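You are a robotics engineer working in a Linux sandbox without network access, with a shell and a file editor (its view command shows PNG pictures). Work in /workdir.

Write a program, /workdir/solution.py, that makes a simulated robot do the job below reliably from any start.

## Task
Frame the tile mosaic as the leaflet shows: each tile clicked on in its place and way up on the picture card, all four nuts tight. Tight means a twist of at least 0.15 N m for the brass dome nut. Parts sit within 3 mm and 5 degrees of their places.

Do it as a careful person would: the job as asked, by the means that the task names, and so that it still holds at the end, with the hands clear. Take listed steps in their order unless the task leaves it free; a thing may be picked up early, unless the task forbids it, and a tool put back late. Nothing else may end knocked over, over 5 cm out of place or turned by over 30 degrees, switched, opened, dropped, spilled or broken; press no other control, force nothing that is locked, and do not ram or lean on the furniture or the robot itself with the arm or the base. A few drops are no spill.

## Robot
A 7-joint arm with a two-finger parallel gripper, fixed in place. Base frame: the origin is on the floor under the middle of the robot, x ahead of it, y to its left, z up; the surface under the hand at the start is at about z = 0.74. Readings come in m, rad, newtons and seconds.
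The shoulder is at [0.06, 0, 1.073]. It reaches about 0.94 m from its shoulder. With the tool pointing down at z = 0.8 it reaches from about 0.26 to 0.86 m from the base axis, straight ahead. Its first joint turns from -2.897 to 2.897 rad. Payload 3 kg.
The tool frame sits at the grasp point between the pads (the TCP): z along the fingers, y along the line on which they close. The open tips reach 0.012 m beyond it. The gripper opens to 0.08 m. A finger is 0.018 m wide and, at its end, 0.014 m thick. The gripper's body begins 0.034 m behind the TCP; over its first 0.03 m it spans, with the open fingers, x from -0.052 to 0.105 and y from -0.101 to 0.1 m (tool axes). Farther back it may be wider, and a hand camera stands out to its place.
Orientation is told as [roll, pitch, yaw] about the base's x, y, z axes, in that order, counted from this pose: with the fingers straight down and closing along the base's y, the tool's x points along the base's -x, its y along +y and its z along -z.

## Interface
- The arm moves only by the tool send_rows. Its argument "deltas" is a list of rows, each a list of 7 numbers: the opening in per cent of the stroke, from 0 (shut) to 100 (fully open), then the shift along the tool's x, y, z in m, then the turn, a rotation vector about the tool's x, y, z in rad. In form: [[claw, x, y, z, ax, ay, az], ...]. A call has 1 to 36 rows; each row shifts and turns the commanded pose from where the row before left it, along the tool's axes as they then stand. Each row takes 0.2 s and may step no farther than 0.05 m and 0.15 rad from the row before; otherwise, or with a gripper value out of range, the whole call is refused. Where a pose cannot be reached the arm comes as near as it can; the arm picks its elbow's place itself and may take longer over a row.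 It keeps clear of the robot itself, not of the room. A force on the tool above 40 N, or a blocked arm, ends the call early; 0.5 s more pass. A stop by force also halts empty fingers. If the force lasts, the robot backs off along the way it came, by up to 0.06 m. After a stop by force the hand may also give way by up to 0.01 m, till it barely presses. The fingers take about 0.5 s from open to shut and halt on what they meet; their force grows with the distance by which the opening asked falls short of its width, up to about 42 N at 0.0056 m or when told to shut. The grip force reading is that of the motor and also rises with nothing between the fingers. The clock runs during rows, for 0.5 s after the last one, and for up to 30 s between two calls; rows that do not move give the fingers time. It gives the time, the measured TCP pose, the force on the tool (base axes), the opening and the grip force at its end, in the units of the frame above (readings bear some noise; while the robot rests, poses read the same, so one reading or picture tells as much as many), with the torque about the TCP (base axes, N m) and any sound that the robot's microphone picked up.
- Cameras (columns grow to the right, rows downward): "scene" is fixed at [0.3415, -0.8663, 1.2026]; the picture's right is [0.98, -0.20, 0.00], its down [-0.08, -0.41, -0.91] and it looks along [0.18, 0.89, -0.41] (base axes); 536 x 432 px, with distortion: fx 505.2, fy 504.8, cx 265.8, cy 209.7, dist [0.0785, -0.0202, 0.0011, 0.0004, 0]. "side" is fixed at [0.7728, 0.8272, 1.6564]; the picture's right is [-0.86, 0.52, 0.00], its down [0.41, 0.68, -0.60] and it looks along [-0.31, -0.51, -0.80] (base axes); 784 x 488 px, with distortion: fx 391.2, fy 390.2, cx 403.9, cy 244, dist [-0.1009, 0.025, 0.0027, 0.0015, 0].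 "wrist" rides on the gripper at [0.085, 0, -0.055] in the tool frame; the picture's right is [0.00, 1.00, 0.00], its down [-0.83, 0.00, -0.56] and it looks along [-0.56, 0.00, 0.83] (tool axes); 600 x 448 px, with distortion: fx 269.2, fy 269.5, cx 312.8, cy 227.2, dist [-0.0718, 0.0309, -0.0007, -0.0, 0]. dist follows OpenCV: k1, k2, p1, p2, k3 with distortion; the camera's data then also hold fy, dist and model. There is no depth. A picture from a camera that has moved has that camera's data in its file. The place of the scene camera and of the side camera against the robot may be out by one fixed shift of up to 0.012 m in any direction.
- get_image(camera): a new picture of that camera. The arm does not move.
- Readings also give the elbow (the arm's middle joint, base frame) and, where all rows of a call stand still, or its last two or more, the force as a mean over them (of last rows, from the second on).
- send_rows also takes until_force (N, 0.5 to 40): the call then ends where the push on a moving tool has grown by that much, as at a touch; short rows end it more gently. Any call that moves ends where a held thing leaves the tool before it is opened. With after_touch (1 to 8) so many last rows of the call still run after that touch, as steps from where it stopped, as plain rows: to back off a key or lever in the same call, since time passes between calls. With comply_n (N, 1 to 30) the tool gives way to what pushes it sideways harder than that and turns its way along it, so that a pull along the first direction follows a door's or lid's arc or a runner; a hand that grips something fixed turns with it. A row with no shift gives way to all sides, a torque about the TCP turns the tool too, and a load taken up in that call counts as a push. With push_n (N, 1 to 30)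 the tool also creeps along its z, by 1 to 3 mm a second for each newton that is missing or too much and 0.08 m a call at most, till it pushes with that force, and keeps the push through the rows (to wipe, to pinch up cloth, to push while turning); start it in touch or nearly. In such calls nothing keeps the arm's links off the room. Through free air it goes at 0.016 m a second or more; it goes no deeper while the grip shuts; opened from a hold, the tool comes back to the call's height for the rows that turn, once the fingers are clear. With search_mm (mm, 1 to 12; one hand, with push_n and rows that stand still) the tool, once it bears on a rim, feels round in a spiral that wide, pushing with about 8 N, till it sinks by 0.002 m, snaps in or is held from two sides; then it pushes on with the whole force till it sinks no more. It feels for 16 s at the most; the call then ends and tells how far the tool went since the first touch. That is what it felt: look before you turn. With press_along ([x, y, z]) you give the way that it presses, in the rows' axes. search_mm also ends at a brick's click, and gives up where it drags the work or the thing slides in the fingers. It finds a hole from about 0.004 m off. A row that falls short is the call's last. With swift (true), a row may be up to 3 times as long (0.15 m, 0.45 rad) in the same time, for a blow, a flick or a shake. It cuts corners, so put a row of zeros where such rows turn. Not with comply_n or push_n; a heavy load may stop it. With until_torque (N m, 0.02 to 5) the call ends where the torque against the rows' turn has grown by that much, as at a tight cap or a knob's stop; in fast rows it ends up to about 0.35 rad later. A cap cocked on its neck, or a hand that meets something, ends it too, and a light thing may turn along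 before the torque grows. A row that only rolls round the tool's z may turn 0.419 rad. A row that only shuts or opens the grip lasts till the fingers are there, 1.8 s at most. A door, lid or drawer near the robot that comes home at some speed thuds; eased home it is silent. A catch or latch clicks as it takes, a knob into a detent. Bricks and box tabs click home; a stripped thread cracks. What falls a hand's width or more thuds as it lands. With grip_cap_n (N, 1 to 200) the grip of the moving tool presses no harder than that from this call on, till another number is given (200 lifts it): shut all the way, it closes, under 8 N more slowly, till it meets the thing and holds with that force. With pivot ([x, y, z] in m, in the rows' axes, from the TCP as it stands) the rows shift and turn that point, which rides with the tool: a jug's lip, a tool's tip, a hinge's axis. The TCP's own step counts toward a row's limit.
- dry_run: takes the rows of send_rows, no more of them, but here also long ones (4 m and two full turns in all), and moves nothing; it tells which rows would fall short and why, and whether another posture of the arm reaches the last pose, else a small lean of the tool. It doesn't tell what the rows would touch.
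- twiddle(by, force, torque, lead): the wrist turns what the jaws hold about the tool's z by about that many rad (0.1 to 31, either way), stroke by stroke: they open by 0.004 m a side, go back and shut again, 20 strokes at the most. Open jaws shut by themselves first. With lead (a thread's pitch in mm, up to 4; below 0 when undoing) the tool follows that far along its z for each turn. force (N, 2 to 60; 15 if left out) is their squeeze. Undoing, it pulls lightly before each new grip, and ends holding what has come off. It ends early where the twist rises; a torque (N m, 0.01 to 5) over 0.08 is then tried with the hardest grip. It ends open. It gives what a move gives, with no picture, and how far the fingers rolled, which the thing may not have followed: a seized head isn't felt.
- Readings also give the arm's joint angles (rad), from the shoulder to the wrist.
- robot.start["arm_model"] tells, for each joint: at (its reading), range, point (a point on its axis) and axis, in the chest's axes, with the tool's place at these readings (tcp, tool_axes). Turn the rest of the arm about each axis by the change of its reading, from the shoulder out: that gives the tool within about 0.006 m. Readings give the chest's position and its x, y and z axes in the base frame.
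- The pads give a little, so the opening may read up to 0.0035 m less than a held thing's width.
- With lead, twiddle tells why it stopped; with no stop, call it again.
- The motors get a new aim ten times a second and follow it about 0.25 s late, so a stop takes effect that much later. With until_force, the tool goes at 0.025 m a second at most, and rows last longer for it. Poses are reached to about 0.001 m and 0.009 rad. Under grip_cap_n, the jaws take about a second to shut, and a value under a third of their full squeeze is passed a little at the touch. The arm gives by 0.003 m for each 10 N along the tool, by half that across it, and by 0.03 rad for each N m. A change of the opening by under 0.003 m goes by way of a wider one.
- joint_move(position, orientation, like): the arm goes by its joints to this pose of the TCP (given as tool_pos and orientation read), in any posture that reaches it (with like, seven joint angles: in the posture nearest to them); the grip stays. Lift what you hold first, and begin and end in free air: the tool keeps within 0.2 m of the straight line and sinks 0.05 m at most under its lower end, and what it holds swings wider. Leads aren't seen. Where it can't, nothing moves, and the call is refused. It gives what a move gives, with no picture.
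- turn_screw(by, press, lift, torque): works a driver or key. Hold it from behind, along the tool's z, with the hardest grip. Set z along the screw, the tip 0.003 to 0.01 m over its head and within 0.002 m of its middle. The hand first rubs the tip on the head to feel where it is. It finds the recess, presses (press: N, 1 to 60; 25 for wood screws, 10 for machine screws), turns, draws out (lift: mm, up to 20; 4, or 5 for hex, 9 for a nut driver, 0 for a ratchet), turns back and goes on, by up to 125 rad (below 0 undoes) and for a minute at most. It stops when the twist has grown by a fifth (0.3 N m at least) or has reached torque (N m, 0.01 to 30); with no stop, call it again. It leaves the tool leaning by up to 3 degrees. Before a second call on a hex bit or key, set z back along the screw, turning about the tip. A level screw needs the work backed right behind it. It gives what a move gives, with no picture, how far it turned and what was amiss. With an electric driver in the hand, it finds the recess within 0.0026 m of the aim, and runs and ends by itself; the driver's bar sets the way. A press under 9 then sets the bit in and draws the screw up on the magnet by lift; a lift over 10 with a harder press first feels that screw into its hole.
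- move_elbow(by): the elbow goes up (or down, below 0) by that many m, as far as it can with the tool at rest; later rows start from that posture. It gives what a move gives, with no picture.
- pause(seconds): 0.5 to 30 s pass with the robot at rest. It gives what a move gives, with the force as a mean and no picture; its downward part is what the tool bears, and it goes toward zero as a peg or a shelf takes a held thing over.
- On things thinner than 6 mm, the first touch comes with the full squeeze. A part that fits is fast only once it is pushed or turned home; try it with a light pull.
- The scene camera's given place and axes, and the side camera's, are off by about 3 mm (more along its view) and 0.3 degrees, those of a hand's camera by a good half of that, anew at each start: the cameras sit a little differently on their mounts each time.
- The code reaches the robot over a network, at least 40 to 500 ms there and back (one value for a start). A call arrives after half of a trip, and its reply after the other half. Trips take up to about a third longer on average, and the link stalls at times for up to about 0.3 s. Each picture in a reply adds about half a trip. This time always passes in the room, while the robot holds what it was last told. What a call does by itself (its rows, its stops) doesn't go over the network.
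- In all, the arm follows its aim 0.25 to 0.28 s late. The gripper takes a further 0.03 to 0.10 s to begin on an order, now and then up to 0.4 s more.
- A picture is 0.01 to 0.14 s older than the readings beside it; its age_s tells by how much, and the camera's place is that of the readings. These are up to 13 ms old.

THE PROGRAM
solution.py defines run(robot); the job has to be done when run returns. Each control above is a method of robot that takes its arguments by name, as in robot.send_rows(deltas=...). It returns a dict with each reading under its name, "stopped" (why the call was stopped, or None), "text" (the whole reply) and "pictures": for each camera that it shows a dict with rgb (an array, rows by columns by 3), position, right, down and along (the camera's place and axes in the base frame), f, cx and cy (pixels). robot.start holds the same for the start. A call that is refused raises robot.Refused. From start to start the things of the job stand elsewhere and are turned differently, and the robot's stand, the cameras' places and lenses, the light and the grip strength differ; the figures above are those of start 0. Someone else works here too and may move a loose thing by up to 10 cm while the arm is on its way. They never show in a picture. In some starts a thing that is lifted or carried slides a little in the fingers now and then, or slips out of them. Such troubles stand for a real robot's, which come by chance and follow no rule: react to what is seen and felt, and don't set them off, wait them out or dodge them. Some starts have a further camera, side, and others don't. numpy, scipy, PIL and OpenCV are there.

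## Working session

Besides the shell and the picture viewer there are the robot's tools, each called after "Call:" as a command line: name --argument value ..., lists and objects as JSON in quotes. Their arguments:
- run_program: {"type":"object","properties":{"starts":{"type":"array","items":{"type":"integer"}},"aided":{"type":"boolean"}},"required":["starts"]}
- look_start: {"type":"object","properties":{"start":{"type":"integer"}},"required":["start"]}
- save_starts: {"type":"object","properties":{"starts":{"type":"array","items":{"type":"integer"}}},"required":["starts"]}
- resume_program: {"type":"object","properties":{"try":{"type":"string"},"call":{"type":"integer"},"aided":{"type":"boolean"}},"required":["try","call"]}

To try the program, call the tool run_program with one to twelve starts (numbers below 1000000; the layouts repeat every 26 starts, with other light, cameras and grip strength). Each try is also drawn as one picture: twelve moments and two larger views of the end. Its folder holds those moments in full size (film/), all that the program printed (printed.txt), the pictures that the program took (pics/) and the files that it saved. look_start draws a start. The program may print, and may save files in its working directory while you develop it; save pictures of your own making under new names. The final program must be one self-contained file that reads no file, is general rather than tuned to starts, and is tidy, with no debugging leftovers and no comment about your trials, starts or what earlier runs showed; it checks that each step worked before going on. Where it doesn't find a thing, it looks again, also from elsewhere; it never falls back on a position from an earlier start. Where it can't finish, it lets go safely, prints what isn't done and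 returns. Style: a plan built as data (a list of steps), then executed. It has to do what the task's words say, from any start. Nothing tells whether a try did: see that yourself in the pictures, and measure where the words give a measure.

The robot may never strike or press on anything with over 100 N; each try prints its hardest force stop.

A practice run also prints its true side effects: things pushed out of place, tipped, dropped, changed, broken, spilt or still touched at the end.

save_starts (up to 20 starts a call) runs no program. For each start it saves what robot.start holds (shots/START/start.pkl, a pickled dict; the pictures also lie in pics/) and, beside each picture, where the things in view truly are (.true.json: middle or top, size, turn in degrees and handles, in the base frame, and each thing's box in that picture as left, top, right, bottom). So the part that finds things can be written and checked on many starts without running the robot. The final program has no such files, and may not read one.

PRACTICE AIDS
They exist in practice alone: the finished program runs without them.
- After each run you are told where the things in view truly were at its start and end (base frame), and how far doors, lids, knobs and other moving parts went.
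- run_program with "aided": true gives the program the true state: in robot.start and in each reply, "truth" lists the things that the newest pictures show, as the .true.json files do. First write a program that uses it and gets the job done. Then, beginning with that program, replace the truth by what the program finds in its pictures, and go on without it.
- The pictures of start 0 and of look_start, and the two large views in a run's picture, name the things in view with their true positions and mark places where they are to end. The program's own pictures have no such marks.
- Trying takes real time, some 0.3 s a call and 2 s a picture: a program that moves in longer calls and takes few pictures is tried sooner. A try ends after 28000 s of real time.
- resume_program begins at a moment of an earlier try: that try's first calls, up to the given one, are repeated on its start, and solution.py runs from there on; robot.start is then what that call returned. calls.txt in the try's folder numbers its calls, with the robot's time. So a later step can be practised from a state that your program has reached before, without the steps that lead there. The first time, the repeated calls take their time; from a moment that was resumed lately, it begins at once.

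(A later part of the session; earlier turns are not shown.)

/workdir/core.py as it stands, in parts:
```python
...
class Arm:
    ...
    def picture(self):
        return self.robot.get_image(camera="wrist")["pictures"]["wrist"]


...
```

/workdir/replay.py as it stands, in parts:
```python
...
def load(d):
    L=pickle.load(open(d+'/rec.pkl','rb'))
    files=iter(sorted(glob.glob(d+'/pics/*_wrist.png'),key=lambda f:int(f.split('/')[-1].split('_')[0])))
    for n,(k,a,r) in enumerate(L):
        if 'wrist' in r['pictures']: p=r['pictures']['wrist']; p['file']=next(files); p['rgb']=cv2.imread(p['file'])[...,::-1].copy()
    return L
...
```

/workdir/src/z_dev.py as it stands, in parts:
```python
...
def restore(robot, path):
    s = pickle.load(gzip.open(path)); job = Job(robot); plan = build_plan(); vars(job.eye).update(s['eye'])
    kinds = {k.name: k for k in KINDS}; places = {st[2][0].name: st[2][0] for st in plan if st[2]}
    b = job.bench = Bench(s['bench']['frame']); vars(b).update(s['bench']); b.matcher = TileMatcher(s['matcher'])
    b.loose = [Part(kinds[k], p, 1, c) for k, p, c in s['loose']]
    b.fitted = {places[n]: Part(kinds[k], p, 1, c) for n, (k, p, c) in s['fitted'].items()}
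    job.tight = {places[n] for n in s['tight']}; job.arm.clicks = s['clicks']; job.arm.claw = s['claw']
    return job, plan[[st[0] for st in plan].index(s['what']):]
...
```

Call:
run_program --starts '[72,56,61,59,53,55,57,75]' --aided true

```text
start 72: the program ran to its end; ended at 1493 s after 760 calls; force stops 3, the hardest at 40 N; side effects: none; picture: runs/014_start72/film.png
truly, at the start (base frame, m): long frame rail middle [0.429, 0.156, 0.75], turned -88.0 degrees; short frame rail middle [0.648, 0.336, 0.75], turned 4.0 degrees; long frame rail middle [0.495, 0.156, 0.75], turned 91.0 degrees; short frame rail middle [0.608, -0.183, 0.75], turned -2.0 degrees; brass dome nut middle [0.422, 0.425, 0.747], turned -86.0 degrees; brass dome nut middle [0.379, 0.401, 0.747], turned 160.0 degrees; brass dome nut middle [0.48, -0.073, 0.747], turned -9.0 degrees; brass dome nut middle [0.382, -0.233, 0.747], turned -159.0 degrees; red poured tile middle [0.666, -0.399, 0.746], turned -76.0 degrees; orange poured tile middle [0.657, 0.505, 0.746], turned -124.0 degrees; yellow poured tile middle [0.7, -0.256, 0.746], turned 2.0 degrees; green poured tile middle [0.429, 0.496, 0.746], turned 156.0 degrees; teal poured tile middle [0.619, 0.65, 0.746], turned 94.0 degrees; purple poured tile middle [0.497, -0.379, 0.746], turned -128.0 degrees; pink poured tile middle [0.57, 0.412, 0.746], turned 124.0 degrees; white poured tile middle [0.585, -0.247, 0.746], turned 83.0 degrees
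truly, at the end (base frame, m): long frame rail middle [0.71, 0.1, 0.762], turned -90.0 degrees; short frame rail middle [0.627, 0.285, 0.762], turned -1.0 degrees; long frame rail middle [0.541, 0.102, 0.762], turned 90.0 degrees; short frame rail middle [0.624, -0.084, 0.762], turned 0.0 degrees; brass dome nut middle [0.541, 0.285, 0.779], turned -137.0 degrees; brass dome nut middle [0.711, 0.284, 0.779], turned 122.0 degrees; brass dome nut middle [0.709, -0.084, 0.779], turned -174.0 degrees; brass dome nut middle [0.539, -0.083, 0.779], turned -177.0 degrees; red poured tile middle [0.659, 0.233, 0.764], turned -90.0 degrees; orange poured tile middle [0.659, 0.167, 0.764], turned -90.0 degrees; yellow poured tile middle [0.658, 0.101, 0.764], turned -90.0 degrees; green poured tile middle [0.658, 0.035, 0.764], turned -90.0 degrees; teal poured tile middle [0.658, -0.031, 0.764], turned -91.0 degrees; purple poured tile middle [0.593, 0.233, 0.764], turned -90.0 degrees; pink poured tile middle [0.593, 0.167, 0.764], turned -90.0 degrees; white poured tile middle [0.592, 0.101, 0.764], turned -90.0 degrees
! The mosaic is framed.

start 56: the program ran to its end; ended at 71 s after 30 calls; force stops 0; side effects: mosaic red is still touched; picture: runs/014_start56/film.png
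truly, at the start (base frame, m): long frame rail middle [0.369, 0.109, 0.75], turned -89.0 degrees; short frame rail middle [0.541, 0.349, 0.75], turned -171.0 degrees; long frame rail middle [0.429, 0.038, 0.75], turned -88.0 degrees; short frame rail middle [0.687, -0.268, 0.75], turned -88.0 degrees; brass dome nut middle [0.333, 0.376, 0.747], turned -21.0 degrees; brass dome nut middle [0.422, 0.269, 0.747], turned 153.0 degrees; brass dome nut middle [0.344, -0.414, 0.747], turned 120.0 degrees; brass dome nut middle [0.349, -0.212, 0.747], turned 60.0 degrees; red poured tile middle [0.404, -0.314, 0.746], turned -11.0 degrees; orange poured tile middle [0.365, 0.497, 0.746], turned -34.0 degrees; yellow poured tile middle [0.586, -0.294, 0.746], turned -27.0 degrees; green poured tile middle [0.393, 0.402, 0.746], turned -81.0 degrees; teal poured tile middle [0.647, 0.423, 0.746], turned -103.0 degrees; purple poured tile middle [0.624, -0.193, 0.746], turned -112.0 degrees; pink poured tile middle [0.53, 0.606, 0.746], turned 83.0 degrees; white poured tile middle [0.488, -0.29, 0.746], turned 23.0 degrees
truly, at the end (base frame, m): long frame rail middle [0.369, 0.109, 0.75], turned -89.0 degrees; short frame rail middle [0.541, 0.349, 0.75], turned -171.0 degrees; long frame rail middle [0.429, 0.038, 0.75], turned -88.0 degrees; short frame rail middle [0.687, -0.268, 0.75], turned -88.0 degrees; brass dome nut middle [0.333, 0.376, 0.747], turned -21.0 degrees; brass dome nut middle [0.422, 0.269, 0.747], turned 153.0 degrees; brass dome nut middle [0.344, -0.414, 0.747], turned 120.0 degrees; brass dome nut middle [0.349, -0.212, 0.747], turned 60.0 degrees; red poured tile middle [0.557, 0.233, 0.812], turned -72.0 degrees; orange poured tile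 middle [0.365, 0.497, 0.746], turned -34.0 degrees; yellow poured tile middle [0.586, -0.294, 0.746], turned -27.0 degrees; green poured tile middle [0.393, 0.402, 0.746], turned -81.0 degrees; teal poured tile middle [0.647, 0.423, 0.746], turned -103.0 degrees; purple poured tile middle [0.624, -0.193, 0.746], turned -112.0 degrees; pink poured tile middle [0.53, 0.606, 0.746], turned 83.0 degrees; white poured tile middle [0.488, -0.29, 0.746], turned 23.0 degrees
lf.look(raised(laid @ inverse(self.held.pose), CARRY)))
                              ~~~~~~~~~^^^^^^^^^^^^^^^^^^^^^^^^^^^^^^^^^^^^^^^^^^^^^^^
  File "solution.py", line 1104, in look
    self.travel(tool)
    ~~~~~~~~~~~^^^^^^
  File "solution.py", line 1100, in travel
    self.arm.move(*(max(ways, key=clearance) if self.bench else ways[0]), rest=3)
    ~~~~~~~~~~~~~^^^^^^^^^^^^^^^^^^^^^^^^^^^^^^^^^^^^^^^^^^^^^^^^^^^^^^^^^^^^^^^^
  File "solution.py", line 764, in move
    raise Trouble(f"the arm fell short ({stopped or 'out of reach'})")
<run_path>.Trouble: the arm fell short (out of reach)
! click on tile 1 of the top row: the arm fell short (out of reach)
! click on tile 1 of the top row: the arm fell short (out of reach)
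! click on tile 1 of the top row: the arm fell short (out of reach)
! click on tile 1 of the top row: the arm fell short (out of reach)

start 61: the program ran to its end; ended at 75 s after 34 calls; force stops 0; side effects: none; picture: runs/014_start61/film.png
truly, at the start (base frame, m): long frame rail middle [0.292, -0.141, 0.75], turned 41.0 degrees; short frame rail middle [0.6, -0.029, 0.75], turned -61.0 degrees; long frame rail middle [0.351, -0.201, 0.75], turned -134.0 degrees; short frame rail middle [0.111, -0.613, 0.75], turned 42.0 degrees; brass dome nut middle [0.538, 0.093, 0.747], turned -21.0 degrees; brass dome nut middle [0.864, 0.007, 0.747], turned 105.0 degrees; brass dome nut middle [0.002, -0.494, 0.747], turned 53.0 degrees; brass dome nut middle [0.084, -0.36, 0.747], turned 134.0 degrees; red poured tile middle [0.274, -0.494, 0.746], turned 111.0 degrees; orange poured tile middle [0.647, 0.109, 0.746], turned 58.0 degrees; yellow poured tile middle [0.061, -0.519, 0.746], turned 152.0 degrees; green poured tile middle [0.591, 0.157, 0.746], turned -53.0 degrees; teal poured tile middle [0.749, -0.028, 0.746], turned -105.0 degrees; purple poured tile middle [0.124, -0.464, 0.746], turned 61.0 degrees; pink poured tile middle [0.782, 0.177, 0.746], turned 72.0 degrees; white poured tile middle [0.215, -0.703, 0.746], turned -71.0 degrees
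truly, at the end (base frame, m): long frame rail middle [0.292, -0.141, 0.75], turned 41.0 degrees; short frame rail middle [0.6, -0.029, 0.75], turned -61.0 degrees; long frame rail middle [0.351, -0.201, 0.75], turned -134.0 degrees; short frame rail middle [0.111, -0.613, 0.75], turned 42.0 degrees; brass dome nut middle [0.538, 0.093, 0.747], turned -21.0 degrees; brass dome nut middle [0.864, 0.007, 0.747], turned 105.0 degrees; brass dome nut middle [0.002, -0.494, 0.747], turned 53.0 degrees; brass dome nut middle [0.084, -0.36, 0.747], turned 134.0 degrees; red poured tile middle [0.274, -0.494, 0.746], turned 111.0 degrees; orange poured tile middle [0.647, 0.109, 0.746], turned 58.0 degrees; yellow poured tile middle [0.061, -0.519, 0.746], turned 152.0 degrees; green poured tile middle [0.591, 0.157, 0.746], turned -53.0 degrees; teal poured tile middle [0.749, -0.028, 0.746], turned -105.0 degrees; purple poured tile middle [0.124, -0.464, 0.746], turned 61.0 degrees; pink poured tile middle [0.782, 0.177, 0.746], turned 72.0 degrees; white poured tile middle [0.215, -0.703, 0.746], turned -71.0 degrees
! calibrate the camera: the views of the board do not agree
! calibrate the camera: the views of the board do not agree
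! calibrate the camera: the views of the board do not agree
! calibrate the camera: the views of the board do not agree
! Not done: calibrate the camera; read the picture card; find the parts; click on tile 1 of the top row; click on tile 2 of the top row; click on tile 3 of the top row; click on tile 4 of the top row;

start 59: the program ran to its end; ended at 899 s after 489 calls; force stops 0; side effects: none; picture: runs/014_start59/film.png
truly, at the start (base frame, m): long frame rail middle [0.311, -0.205, 0.75], turned -134.0 degrees; short frame rail middle [0.827, -0.193, 0.75], turned 37.0 degrees; long frame rail middle [0.352, -0.244, 0.75], turned -134.0 degrees; short frame rail middle [0.296, -0.571, 0.75], turned -41.0 degrees; brass dome nut middle [0.562, -0.118, 0.747], turned 98.0 degrees; brass dome nut middle [0.687, -0.104, 0.747], turned -162.0 degrees; brass dome nut middle [0.185, -0.263, 0.747], turned 5.0 degrees; brass dome nut middle [0.141, -0.458, 0.747], turned 141.0 degrees; red poured tile middle [0.13, -0.383, 0.746], turned 145.0 degrees; orange poured tile middle [0.819, -0.072, 0.746], turned 135.0 degrees; yellow poured tile middle [0.201, -0.764, 0.746], turned -15.0 degrees; green poured tile middle [0.647, -0.214, 0.746], turned -39.0 degrees; teal poured tile middle [0.69, -0.012, 0.746], turned -28.0 degrees; purple poured tile middle [0.068, -0.755, 0.746], turned -6.0 degrees; pink poured tile middle [0.535, -0.044, 0.746], turned 131.0 degrees; white poured tile middle [0.202, -0.62, 0.746], turned -50.0 degrees
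truly, at the end (base frame, m): long frame rail middle [0.382, -0.309, 0.762], turned -135.0 degrees; short frame rail middle [0.312, -0.5, 0.763], turned -45.0 degrees; long frame rail middle [0.503, -0.431, 0.762], turned -135.0 degrees; short frame rail middle [0.573, -0.24, 0.762], turned -45.0 degrees; brass dome nut middle [0.513, -0.18, 0.779], turned 83.0 degrees; brass dome nut middle [0.687, -0.104, 0.747], turned -162.0 degrees; brass dome nut middle [0.185, -0.263, 0.747], turned 5.0 degrees; brass dome nut middle [0.372, -0.56, 0.779], turned 129.0 degrees; red poured tile middle [0.559, -0.301, 0.764], turned -134.0 degrees; orange poured tile middle [0.512, -0.347, 0.764], turned -135.0 degrees; yellow poured tile middle [0.466, -0.394, 0.764], turned -135.0 degrees; green poured tile middle [0.419, -0.44, 0.764], turned -135.0 degrees; teal poured tile middle [0.372, -0.487, 0.764], turned -135.0 degrees; purple poured tile middle [0.513, -0.254, 0.764], turned -136.0 degrees; pink poured tile middle [0.466, -0.3, 0.764], turned -136.0 degrees; white poured tile middle [0.419, -0.347, 0.764], turned -135.0 degrees
! put on the bottom right nut: the arm fell short (out of reach)
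! put on the bottom right nut: the arm fell short (out of reach)
! put on the bottom right nut: the arm fell short (out of reach)
! put on the bottom right nut: the arm fell short (out of reach)
! Not done: put on the bottom right nut; tighten the bottom right nut; put on the top left nut; tighten the top left nut; look the mosaic over

start 53: the program ran to its end; ended at 294 s after 155 calls; force stops 0; side effects: none; picture: runs/014_start53/film.png
truly, at the start (base frame, m): long frame rail middle [0.307, 0.218, 0.75], turned -89.0 degrees; short frame rail middle [0.558, 0.339, 0.75], turned 4.0 degrees; long frame rail middle [0.372, 0.016, 0.75], turned -94.0 degrees; short frame rail middle [0.522, -0.148, 0.75], turned -1.0 degrees; brass dome nut middle [0.291, 0.452, 0.747], turned -59.0 degrees; brass dome nut middle [0.443, 0.5, 0.747], turned -47.0 degrees; brass dome nut middle [0.298, -0.092, 0.747], turned 177.0 degrees; brass dome nut middle [0.367, -0.419, 0.747], turned 121.0 degrees; red poured tile middle [0.66, -0.277, 0.746], turned -136.0 degrees; orange poured tile middle [0.595, 0.512, 0.746], turned 8.0 degrees; yellow poured tile middle [0.514, -0.414, 0.746], turned -167.0 degrees; green poured tile middle [0.401, 0.361, 0.746], turned -65.0 degrees; teal poured tile middle [0.532, 0.413, 0.746], turned -49.0 degrees; purple poured tile middle [0.326, -0.239, 0.746], turned -106.0 degrees; pink poured tile middle [0.364, 0.511, 0.746], turned -37.0 degrees; white poured tile middle [0.529, -0.318, 0.746], turned 106.0 degrees
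truly, at the end (base frame, m): long frame rail middle [0.307, 0.218, 0.75], turned -89.0 degrees; short frame rail middle [0.558, 0.339, 0.75], turned 4.0 degrees; long frame rail middle [0.372, 0.016, 0.75], turned -94.0 degrees; short frame rail middle [0.522, -0.148, 0.75], turned -1.0 degrees; brass dome nut middle [0.291, 0.452, 0.747], turned -59.0 degrees; brass dome nut middle [0.443, 0.5, 0.747], turned -47.0 degrees; brass dome nut middle [0.298, -0.092, 0.747], turned 177.0 degrees; brass dome nut middle [0.367, -0.419, 0.747], turned 121.0 degrees; red poured tile middle [0.557, 0.228, 0.766], turned -90.0 degrees; orange poured tile middle [0.557, 0.162, 0.767], turned -90.0 degrees; yellow poured tile middle [0.557, 0.096, 0.769], turned -90.0 degrees; green poured tile middle [0.557, 0.03, 0.77], turned -90.0 degrees; teal poured tile middle [0.584, -0.242, 0.746], turned -111.0 degrees; purple poured tile middle [0.326, -0.239, 0.746], turned -106.0 degrees; pink poured tile middle [0.364, 0.511, 0.746], turned -37.0 degrees; white poured tile middle [0.529, -0.318, 0.746], turned 106.0 degrees
! click on tile 5 of the top row: the tile does not go down into its place
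! click on tile 5 of the top row: the board does not show as it should
! click on tile 5 of the top row: the tile does not go down into its place
! click on tile 5 of the top row: the board does not show as it should
! Not done: click on tile 5 of the top row; click on tile 1 of the bottom row; click on tile 3 of the bottom row; click on tile 5 of the bottom row; click on tile 2 of the bottom row; click on tile 4

start 55: the program ran to its end; ended at 1201 s after 638 calls; force stops 0; side effects: none; picture: runs/014_start55/film.png
truly, at the start (base frame, m): long frame rail middle [0.338, -0.303, 0.75], turned -135.0 degrees; short frame rail middle [0.73, -0.262, 0.75], turned -61.0 degrees; long frame rail middle [0.394, -0.336, 0.75], turned -133.0 degrees; short frame rail middle [0.357, -0.622, 0.75], turned -45.0 degrees; brass dome nut middle [0.702, 0.045, 0.747], turned -18.0 degrees; brass dome nut middle [0.595, -0.172, 0.747], turned 139.0 degrees; brass dome nut middle [0.138, -0.801, 0.747], turned 88.0 degrees; brass dome nut middle [0.349, -0.721, 0.747], turned -162.0 degrees; red poured tile middle [0.153, -0.535, 0.746], turned -163.0 degrees; orange poured tile middle [0.791, -0.192, 0.746], turned -60.0 degrees; yellow poured tile middle [0.232, -0.698, 0.746], turned 38.0 degrees; green poured tile middle [0.619, -0.045, 0.746], turned 73.0 degrees; teal poured tile middle [0.774, -0.051, 0.746], turned -48.0 degrees; purple poured tile middle [0.108, -0.684, 0.746], turned 116.0 degrees; pink poured tile middle [0.538, -0.108, 0.746], turned -145.0 degrees; white poured tile middle [0.207, -0.596, 0.746], turned -139.0 degrees
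truly, at the end (base frame, m): long frame rail middle [0.453, -0.382, 0.762], turned -135.0 degrees; short frame rail middle [0.644, -0.312, 0.762], turned -45.0 degrees; long frame rail middle [0.573, -0.503, 0.762], turned -135.0 degrees; short frame rail middle [0.383, -0.572, 0.762], turned -45.0 degrees; brass dome nut middle [0.323, -0.512, 0.779], turned -96.0 degrees; brass dome nut middle [0.583, -0.252, 0.779], turned 104.0 degrees; brass dome nut middle [0.703, -0.372, 0.779], turned 123.0 degrees; brass dome nut middle [0.443, -0.632, 0.779], turned 160.0 degrees; red poured tile middle [0.63, -0.372, 0.764], turned -134.0 degrees; orange poured tile middle [0.583, -0.419, 0.764], turned -135.0 degrees; yellow poured tile middle [0.536, -0.465, 0.764], turned -135.0 degrees; green poured tile middle [0.49, -0.512, 0.764], turned -135.0 degrees; teal poured tile middle [0.443, -0.559, 0.764], turned -136.0 degrees; purple poured tile middle [0.583, -0.325, 0.764], turned -135.0 degrees; pink poured tile middle [0.536, -0.372, 0.764], turned -135.0 degrees; white poured tile middle [0.49, -0.419, 0.764], turned -135.0 degrees
! click on tile 3 of the top row: the jaws shut to 0.001 m, not on the tile
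! The mosaic is framed.

start 57: the program ran to its end; ended at 1255 s after 651 calls; force stops 1, the hardest at 40 N; side effects: none; picture: runs/014_start57/film.png
truly, at the start (base frame, m): long frame rail middle [0.402, 0.162, 0.75], turned -48.0 degrees; short frame rail middle [0.437, 0.496, 0.75], turned 54.0 degrees; long frame rail middle [0.497, 0.162, 0.75], turned -40.0 degrees; short frame rail middle [0.775, 0.144, 0.75], turned 41.0 degrees; brass dome nut middle [0.161, 0.538, 0.747], turned -161.0 degrees; brass dome nut middle [0.331, 0.38, 0.747], turned 39.0 degrees; brass dome nut middle [0.655, -0.012, 0.747], turned 56.0 degrees; brass dome nut middle [0.778, -0.063, 0.747], turned 155.0 degrees; red poured tile middle [0.873, 0.111, 0.746], turned -43.0 degrees; orange poured tile middle [0.246, 0.473, 0.746], turned 114.0 degrees; yellow poured tile middle [0.935, 0.002, 0.746], turned 57.0 degrees; green poured tile middle [0.216, 0.371, 0.746], turned 33.0 degrees; teal poured tile middle [0.263, 0.743, 0.746], turned 20.0 degrees; purple poured tile middle [0.671, -0.09, 0.746], turned -114.0 degrees; pink poured tile middle [0.336, 0.659, 0.746], turned 82.0 degrees; white poured tile middle [0.836, 0.032, 0.746], turned 172.0 degrees
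truly, at the end (base frame, m): long frame rail middle [0.643, 0.361, 0.762], turned -45.0 degrees; short frame rail middle [0.452, 0.43, 0.762], turned 45.0 degrees; long frame rail middle [0.523, 0.239, 0.762], turned -45.0 degrees; short frame rail middle [0.715, 0.171, 0.762], turned 46.0 degrees; brass dome nut middle [0.512, 0.49, 0.779], turned 144.0 degrees; brass dome nut middle [0.393, 0.369, 0.779], turned 2.0 degrees; brass dome nut middle [0.774, 0.231, 0.779], turned 25.0 degrees; brass dome nut middle [0.655, 0.11, 0.779], turned 161.0 degrees; red poured tile middle [0.513, 0.416, 0.764], turned -45.0 degrees; orange poured tile middle [0.56, 0.37, 0.764], turned -45.0 degrees; yellow poured tile middle [0.607, 0.324, 0.764], turned -45.0 degrees; green poured tile middle [0.654, 0.277, 0.764], turned -45.0 degrees; teal poured tile middle [0.701, 0.231, 0.764], turned -43.0 degrees; purple poured tile middle [0.466, 0.369, 0.764], turned -45.0 degrees; pink poured tile middle [0.513, 0.323, 0.764], turned -45.0 degrees; white poured tile middle [0.56, 0.277, 0.764], turned -45.0 degrees
! The mosaic is framed.

start 75: the program ran to its end; ended at 1340 s after 614 calls; force stops 0; side effects: none; picture: runs/014_start75/film.png
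truly, at the start (base frame, m): long frame rail middle [0.395, 0.304, 0.75], turned -88.0 degrees; short frame rail middle [0.654, 0.561, 0.75], turned 161.0 degrees; long frame rail middle [0.494, 0.099, 0.75], turned -89.0 degrees; short frame rail middle [0.677, -0.063, 0.75], turned 24.0 degrees; brass dome nut middle [0.53, 0.489, 0.747], turned 63.0 degrees; brass dome nut middle [0.473, 0.525, 0.747], turned 153.0 degrees; brass dome nut middle [0.554, -0.314, 0.747], turned 112.0 degrees; brass dome nut middle [0.444, -0.134, 0.747], turned -47.0 degrees; red poured tile middle [0.641, -0.213, 0.746], turned -121.0 degrees; orange poured tile middle [0.409, 0.553, 0.746], turned -87.0 degrees; yellow poured tile middle [0.747, -0.201, 0.746], turned -65.0 degrees; green poured tile middle [0.424, 0.664, 0.746], turned 65.0 degrees; teal poured tile middle [0.703, 0.47, 0.746], turned 8.0 degrees; purple poured tile middle [0.519, -0.162, 0.746], turned 145.0 degrees; pink poured tile middle [0.512, 0.666, 0.746], turned -21.0 degrees; white poured tile middle [0.712, -0.319, 0.746], turned 37.0 degrees
truly, at the end (base frame, m): long frame rail middle [0.71, 0.199, 0.762], turned -90.0 degrees; short frame rail middle [0.624, 0.015, 0.762], turned 180.0 degrees; long frame rail middle [0.54, 0.2, 0.762], turned -90.0 degrees; short frame rail middle [0.625, 0.384, 0.763], turned 0.0 degrees; brass dome nut middle [0.54, 0.384, 0.779], turned 29.0 degrees; brass dome nut middle [0.686, 0.406, 0.751], turned -35.0 degrees; brass dome nut middle [0.539, 0.016, 0.779], turned 136.0 degrees; brass dome nut middle [0.709, 0.015, 0.779], turned -56.0 degrees; red poured tile middle [0.658, 0.331, 0.764], turned -89.0 degrees; orange poured tile middle [0.658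, 0.265, 0.764], turned -90.0 degrees; yellow poured tile middle [0.657, 0.199, 0.764], turned -90.0 degrees; green poured tile middle [0.657, 0.133, 0.764], turned -90.0 degrees; teal poured tile middle [0.657, 0.067, 0.764], turned -91.0 degrees; purple poured tile middle [0.592, 0.331, 0.764], turned -90.0 degrees; pink poured tile middle [0.592, 0.265, 0.764], turned -90.0 degrees; white poured tile middle [0.591, 0.199, 0.764], turned -90.0 degrees
! click on tile 1 of the bottom row: the arm fell short (stopped in row 7: the held thing left the tool; the commanded pose is now the measured one)
! put on the top left nut: the arm fell short (stopped in row 10: the held thing left the tool; the commanded pose is now the measured one)
! put on the top left nut: the nut does not lie as it did
! put on the top left nut: no nut for it is to be found
! put on the top left nut: the nut does not lie as it did
! Not done: put on the top left nut; tighten the top left nut; look the mosaic over
```

```bash
cd /workdir
cat > lg.sh <<'E'
#!/bin/bash
# lg.sh run from to : compact log between calls
awk -v a=$2 -v b=$3 '/^  \[/{n=substr($1,2)+0} n>=a&&n<=b' runs/$1/log.txt | grep -v 'get_image' | sed 's/stopped in row/STOP/; s/the force on the tool changed by as much as was asked.*/force/; s/; the commanded.*//; s/^  //; s/send //; s/, / /g' | cut -c1-${4:-230}
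E
chmod +x lg.sh; ./lg.sh 014_start56 26 31; ./lg.sh 014_start59 478 489; python3 - <<'E'
import pickle
for d,ns in (('56',(27,28)),('59',(483,484,485))):
    L=pickle.load(open(f'runs/014_start{d}/rec.pkl','rb'))
    for n in ns: print(n,L[n][2].get('text','')[-420:])
E
```

```text
[26] n=24 claw=0.0 sum=[202.7 456.4  -1.1] | t 64.8 [0.5956 0.1512 0.8166] [0.002 0.005 -1.452] F [-1.3 0.4 -0.1] M [-0.01 0.0 -0.01] w 0.0495  {'out of reach approached as far as the arm can': 'row 20 (row 20: joint 1 7 at its en
! click on tile 1 of the top row: the arm fell short (out of reach)
[27] n=12 claw=0.0 sum=[343.7  -7.8  -0.6] | t 66.9 [0.5849 0.1752 0.8176] [-0.01 0.012 -1.397] F [0.2 -0.4 0.0] M [0.0 0.0 0.01] w 0.0495  {'out of reach approached as far as the arm can': 'row 1 (row 1: joint 1 7 at its end (1 i
! click on tile 1 of the top row: the arm fell short (out of reach)
[28] n=12 claw=0.0 sum=[318.7   3.6   1.8] | t 68.4 [0.5745 0.1963 0.8192] [-0.014 0.019 -1.349] F [0.0 0.9 0.2] M [0.0 0.02 0.02] w 0.0495  {'out of reach approached as far as the arm can': 'row 1 (row 1: joint 1 7 at its end (1 
! click on tile 1 of the top row: the arm fell short (out of reach)
[29] n=11 claw=0.0 sum=[295.8  11.8   4.5] | t 69.8 [0.5657 0.2173 0.82] [-0.016 0.026 -1.298] F [0.5 0.8 -0.2] M [-0.02 0.02 0.01] w 0.0495  {'out of reach approached as far as the arm can': 'row 1 (row 1: joint 1 7 at its end (1
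! click on tile 1 of the top row: the arm fell short (out of reach)
[30] n=10 claw=0.0 sum=[273.4  18.2   6.1] | t 71.2 [0.5573 0.2333 0.8216] [-0.021 0.033 -1.255] F [0.4 0.0 -0.5] M [0.0 0.01 -0.01] w 0.0495  {'out of reach approached as far as the arm can': 'row 1 (row 1: joint 1 7 at its end (
Traceback (most recent call last):
File "solution.py" line 1542 in devrun
  try: fn(Rec(robot))
       ~~^^^^^^^^^^^^
File "solution.py" line 1508 in run
  job.recover()
  ~~~~~~~~~~~^^
File "solution.py" line 1459 in recover
  self.lay_aside()
  ~~~~~~~~~~~~~~^^
File "solution.py" line 1284 in lay_aside
  known = self.measure_held(self.look(raised(laid @ inverse(self.held.pose) CARRY)))
                            ~~~~~~~~~^^^^^^^^^^^^^^^^^^^^^^^^^^^^^^^^^^^^^^^^^^^^^^^
File "solution.py" line 1104 in look
  self.travel(tool)
  ~~~~~~~~~~~^^^^^^
File "solution.py" line 1100 in travel
  self.arm.move(*(max(ways key=clearance) if self.bench else ways[0]) rest=3)
  ~~~~~~~~~~~~~^^^^^^^^^^^^^^^^^^^^^^^^^^^^^^^^^^^^^^^^^^^^^^^^^^^^^^^^^^^^^^^^
File "solution.py" line 764 in move
  raise Trouble(f"the arm fell short ({stopped or 'out of reach'})")
<run_path>.Trouble: the arm fell short (out of reach)
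real 53.68540287017822
[478] n=4 claw=80.0 sum=[ 0.6 -0.9 -3. ] | t 888.0 [0.1855 -0.2631 0.8293] [0.005 0.0 0.787] F [-0.17 0.1 0.06] M [0.0 0.01 -0.02] w 0.08  
[480] n=5 claw=40.0 sum=[ 0.   0.5 51. ] | t 889.3 [0.1857 -0.2619 0.8096] [0.001 -0.003 0.787] F [0.8 1.0 -0.2] M [0.01 0.01 -0.02] w 0.04  {'out of reach approached as far as the arm can': 'row 2 (row 2: joint 4 at its end (1 is
! put on the bottom right nut: the arm fell short (out of reach)
[481] n=2 claw=40.0 sum=[ -0.1   0.  -16.7] | t 890.4 [0.1855 -0.2619 0.8251] [0.003 -0.002 0.787] F [-0.3 -0.6 -0.1] M [0.0 -0.03 0.0] w 0.04  
grasp the bottom right nut True 0.0 [ 0.185  -0.2627  0.7543] [0.7853 0.     0.    ] 0.039999999999999994
[482] n=4 claw=80.0 sum=[ 0.9 -0.2 -4.2] | t 892.1 [0.1848 -0.2639 0.83] [0.003 -0.002 0.787] F [0.03 -0.27 0.33] M [-0.03 -0.01 0.0] w 0.0802  
[484] n=5 claw=40.0 sum=[-1.   0.7 51.7] | t 893.4 [0.1855 -0.2636 0.8098] [-0.005 0.0 0.787] F [-0.5 -1.0 1.2] M [0.03 0.01 -0.01] w 0.0399  {'out of reach approached as far as the arm can': 'row 2 (row 2: joint 4 at its end (1 i
! put on the bottom right nut: the arm fell short (out of reach)
[485] n=2 claw=40.0 sum=[  0.   -0.1 -16.5] | t 894.4 [0.1851 -0.2629 0.8266] [-0.004 0.003 0.787] F [0.3 -0.1 -0.5] M [-0.03 0.06 -0.02] w 0.0399  
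grasp the bottom right nut True 0.0 [ 0.185  -0.2626  0.7543] [0.7853 0.     0.    ] 0.039999999999999994
[486] n=4 claw=80.0 sum=[-0.1  0.3 -2.7] | t 896.1 [0.1854 -0.2627 0.8292] [-0.004 0.002 0.787] F [-0.16 0.28 0.28] M [-0.06 0.01 0.0] w 0.0801  
[488] n=5 claw=40.0 sum=[ 0.4  0.5 50.9] | t 897.4 [0.1853 -0.2624 0.8092] [0.0 -0.004 0.78] F [0.4 0.3 0.4] M [-0.02 -0.02 0.01] w 0.0398  {'out of reach approached as far as the arm can': 'row 2 (row 2: joint 4 at its end (1 is 
! put on the bottom right nut: the arm fell short (out of reach)
[489] n=2 claw=40.0 sum=[ -0.1   0.  -17.1] | t 898.5 [0.1845 -0.2633 0.8253] [0.002 0.004 0.78] F [-1.2 -0.2 0.1] M [-0.01 -0.03 -0.02] w 0.0398  
! Not done: put on the bottom right nut; tighten the bottom right nut; put on the top left nut; tighten the top left nut; look the mosaic over
real 869.62264585495
27 ip_force: 21.8
joint angles: [2.862, -0.534, -2.573, 2.173, -0.506, 0.574, 2.059]
elbow: [0.2847, -0.0153, 1.3121]
out of reach, approached as far as the arm can: row 1 (row 1: joint 1, 7 at its end (1 is at the shoulder); short by 0.011 m and 0.017 rad)
joints allow a turn about the tool's z of: [0.0, -6.109]
chest position: [0.0, -0.0001, 1.073]
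chest axes: [[1.0, 0.0, 0.0], [0.0, 1.0, 0.0001], [0.0, -0.0001, 1.0]]
28 : 0.0495
grip_force: 22.1
joint angles: [2.873, -0.534, -2.543, 2.182, -0.511, 0.579, 2.056]
elbow: [0.2821, -0.0133, 1.3082]
out of reach, approached as far as the arm can: row 1 (row 1: joint 1, 7 at its end (1 is at the shoulder); short by 0.014 m and 0.017 rad)
joints allow a turn about the tool's z of: [0.0, -6.109]
chest position: [0.0, 0.0, 1.073]
chest axes: [[1.0, 0.0, 0.0], [0.0, 1.0, 0.0], [0.0, 0.0, 1.0]]
483 taken
484 dth: 0.0399
grip_force: 0.1
joint angles: [0.33, -0.04, -1.567, 3.033, -0.34, 0.11, -1.686]
elbow: [0.0753, -0.0822, 1.3892]
out of reach, approached as far as the arm can: row 2 (row 2: joint 4 at its end (1 is at the shoulder); short by 0.014 m and 0.0 rad)
joints allow a turn about the tool's z of: [3.665, -0.175]
chest position: [0.0002, -0.0, 1.073]
chest axes: [[1.0, 0.0, 0.0], [0.0, 1.0, 0.0], [0.0, 0.0, 1.0]]
485 _pos: [0.1851, -0.2629, 0.8266]
orientation: [-0.004, 0.003, 0.787]
force: [0.3, -0.1, -0.5]
moment: [-0.03, 0.06, -0.02]
width: 0.0399
grip_force: 0.2
joint angles: [-0.133, -0.185, -1.227, 3.011, -0.75, 0.258, -1.408]
elbow: [0.0188, -0.0745, 1.3905]
joints allow a turn about the tool's z of: [3.665, -0.349]
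chest position: [0.0002, -0.0, 1.073]
chest axes: [[1.0, 0.0, -0.0001], [0.0, 1.0, 0.0], [0.0001, 0.0, 1.0]]
```

```bash
cd /workdir && wc -l src/*.py && ls runs | tail -20
```

```text
  248 src/a_base.py
  205 src/b_view.py
  202 src/c_spot.py
  143 src/d_arm.py
  121 src/e_bench.py
  147 src/f_grasp.py
  395 src/g_job.py
   48 src/h_plan.py
   60 src/z_dev.py
 1569 total
010_start31
010_start33
010_start35
010_start37
010_start40
010_start41
010_start44
010_start46
010_start49
011_start26
012_start26
013_start26
014_start53
014_start55
014_start56
014_start57
014_start59
014_start61
014_start72
014_start75
```

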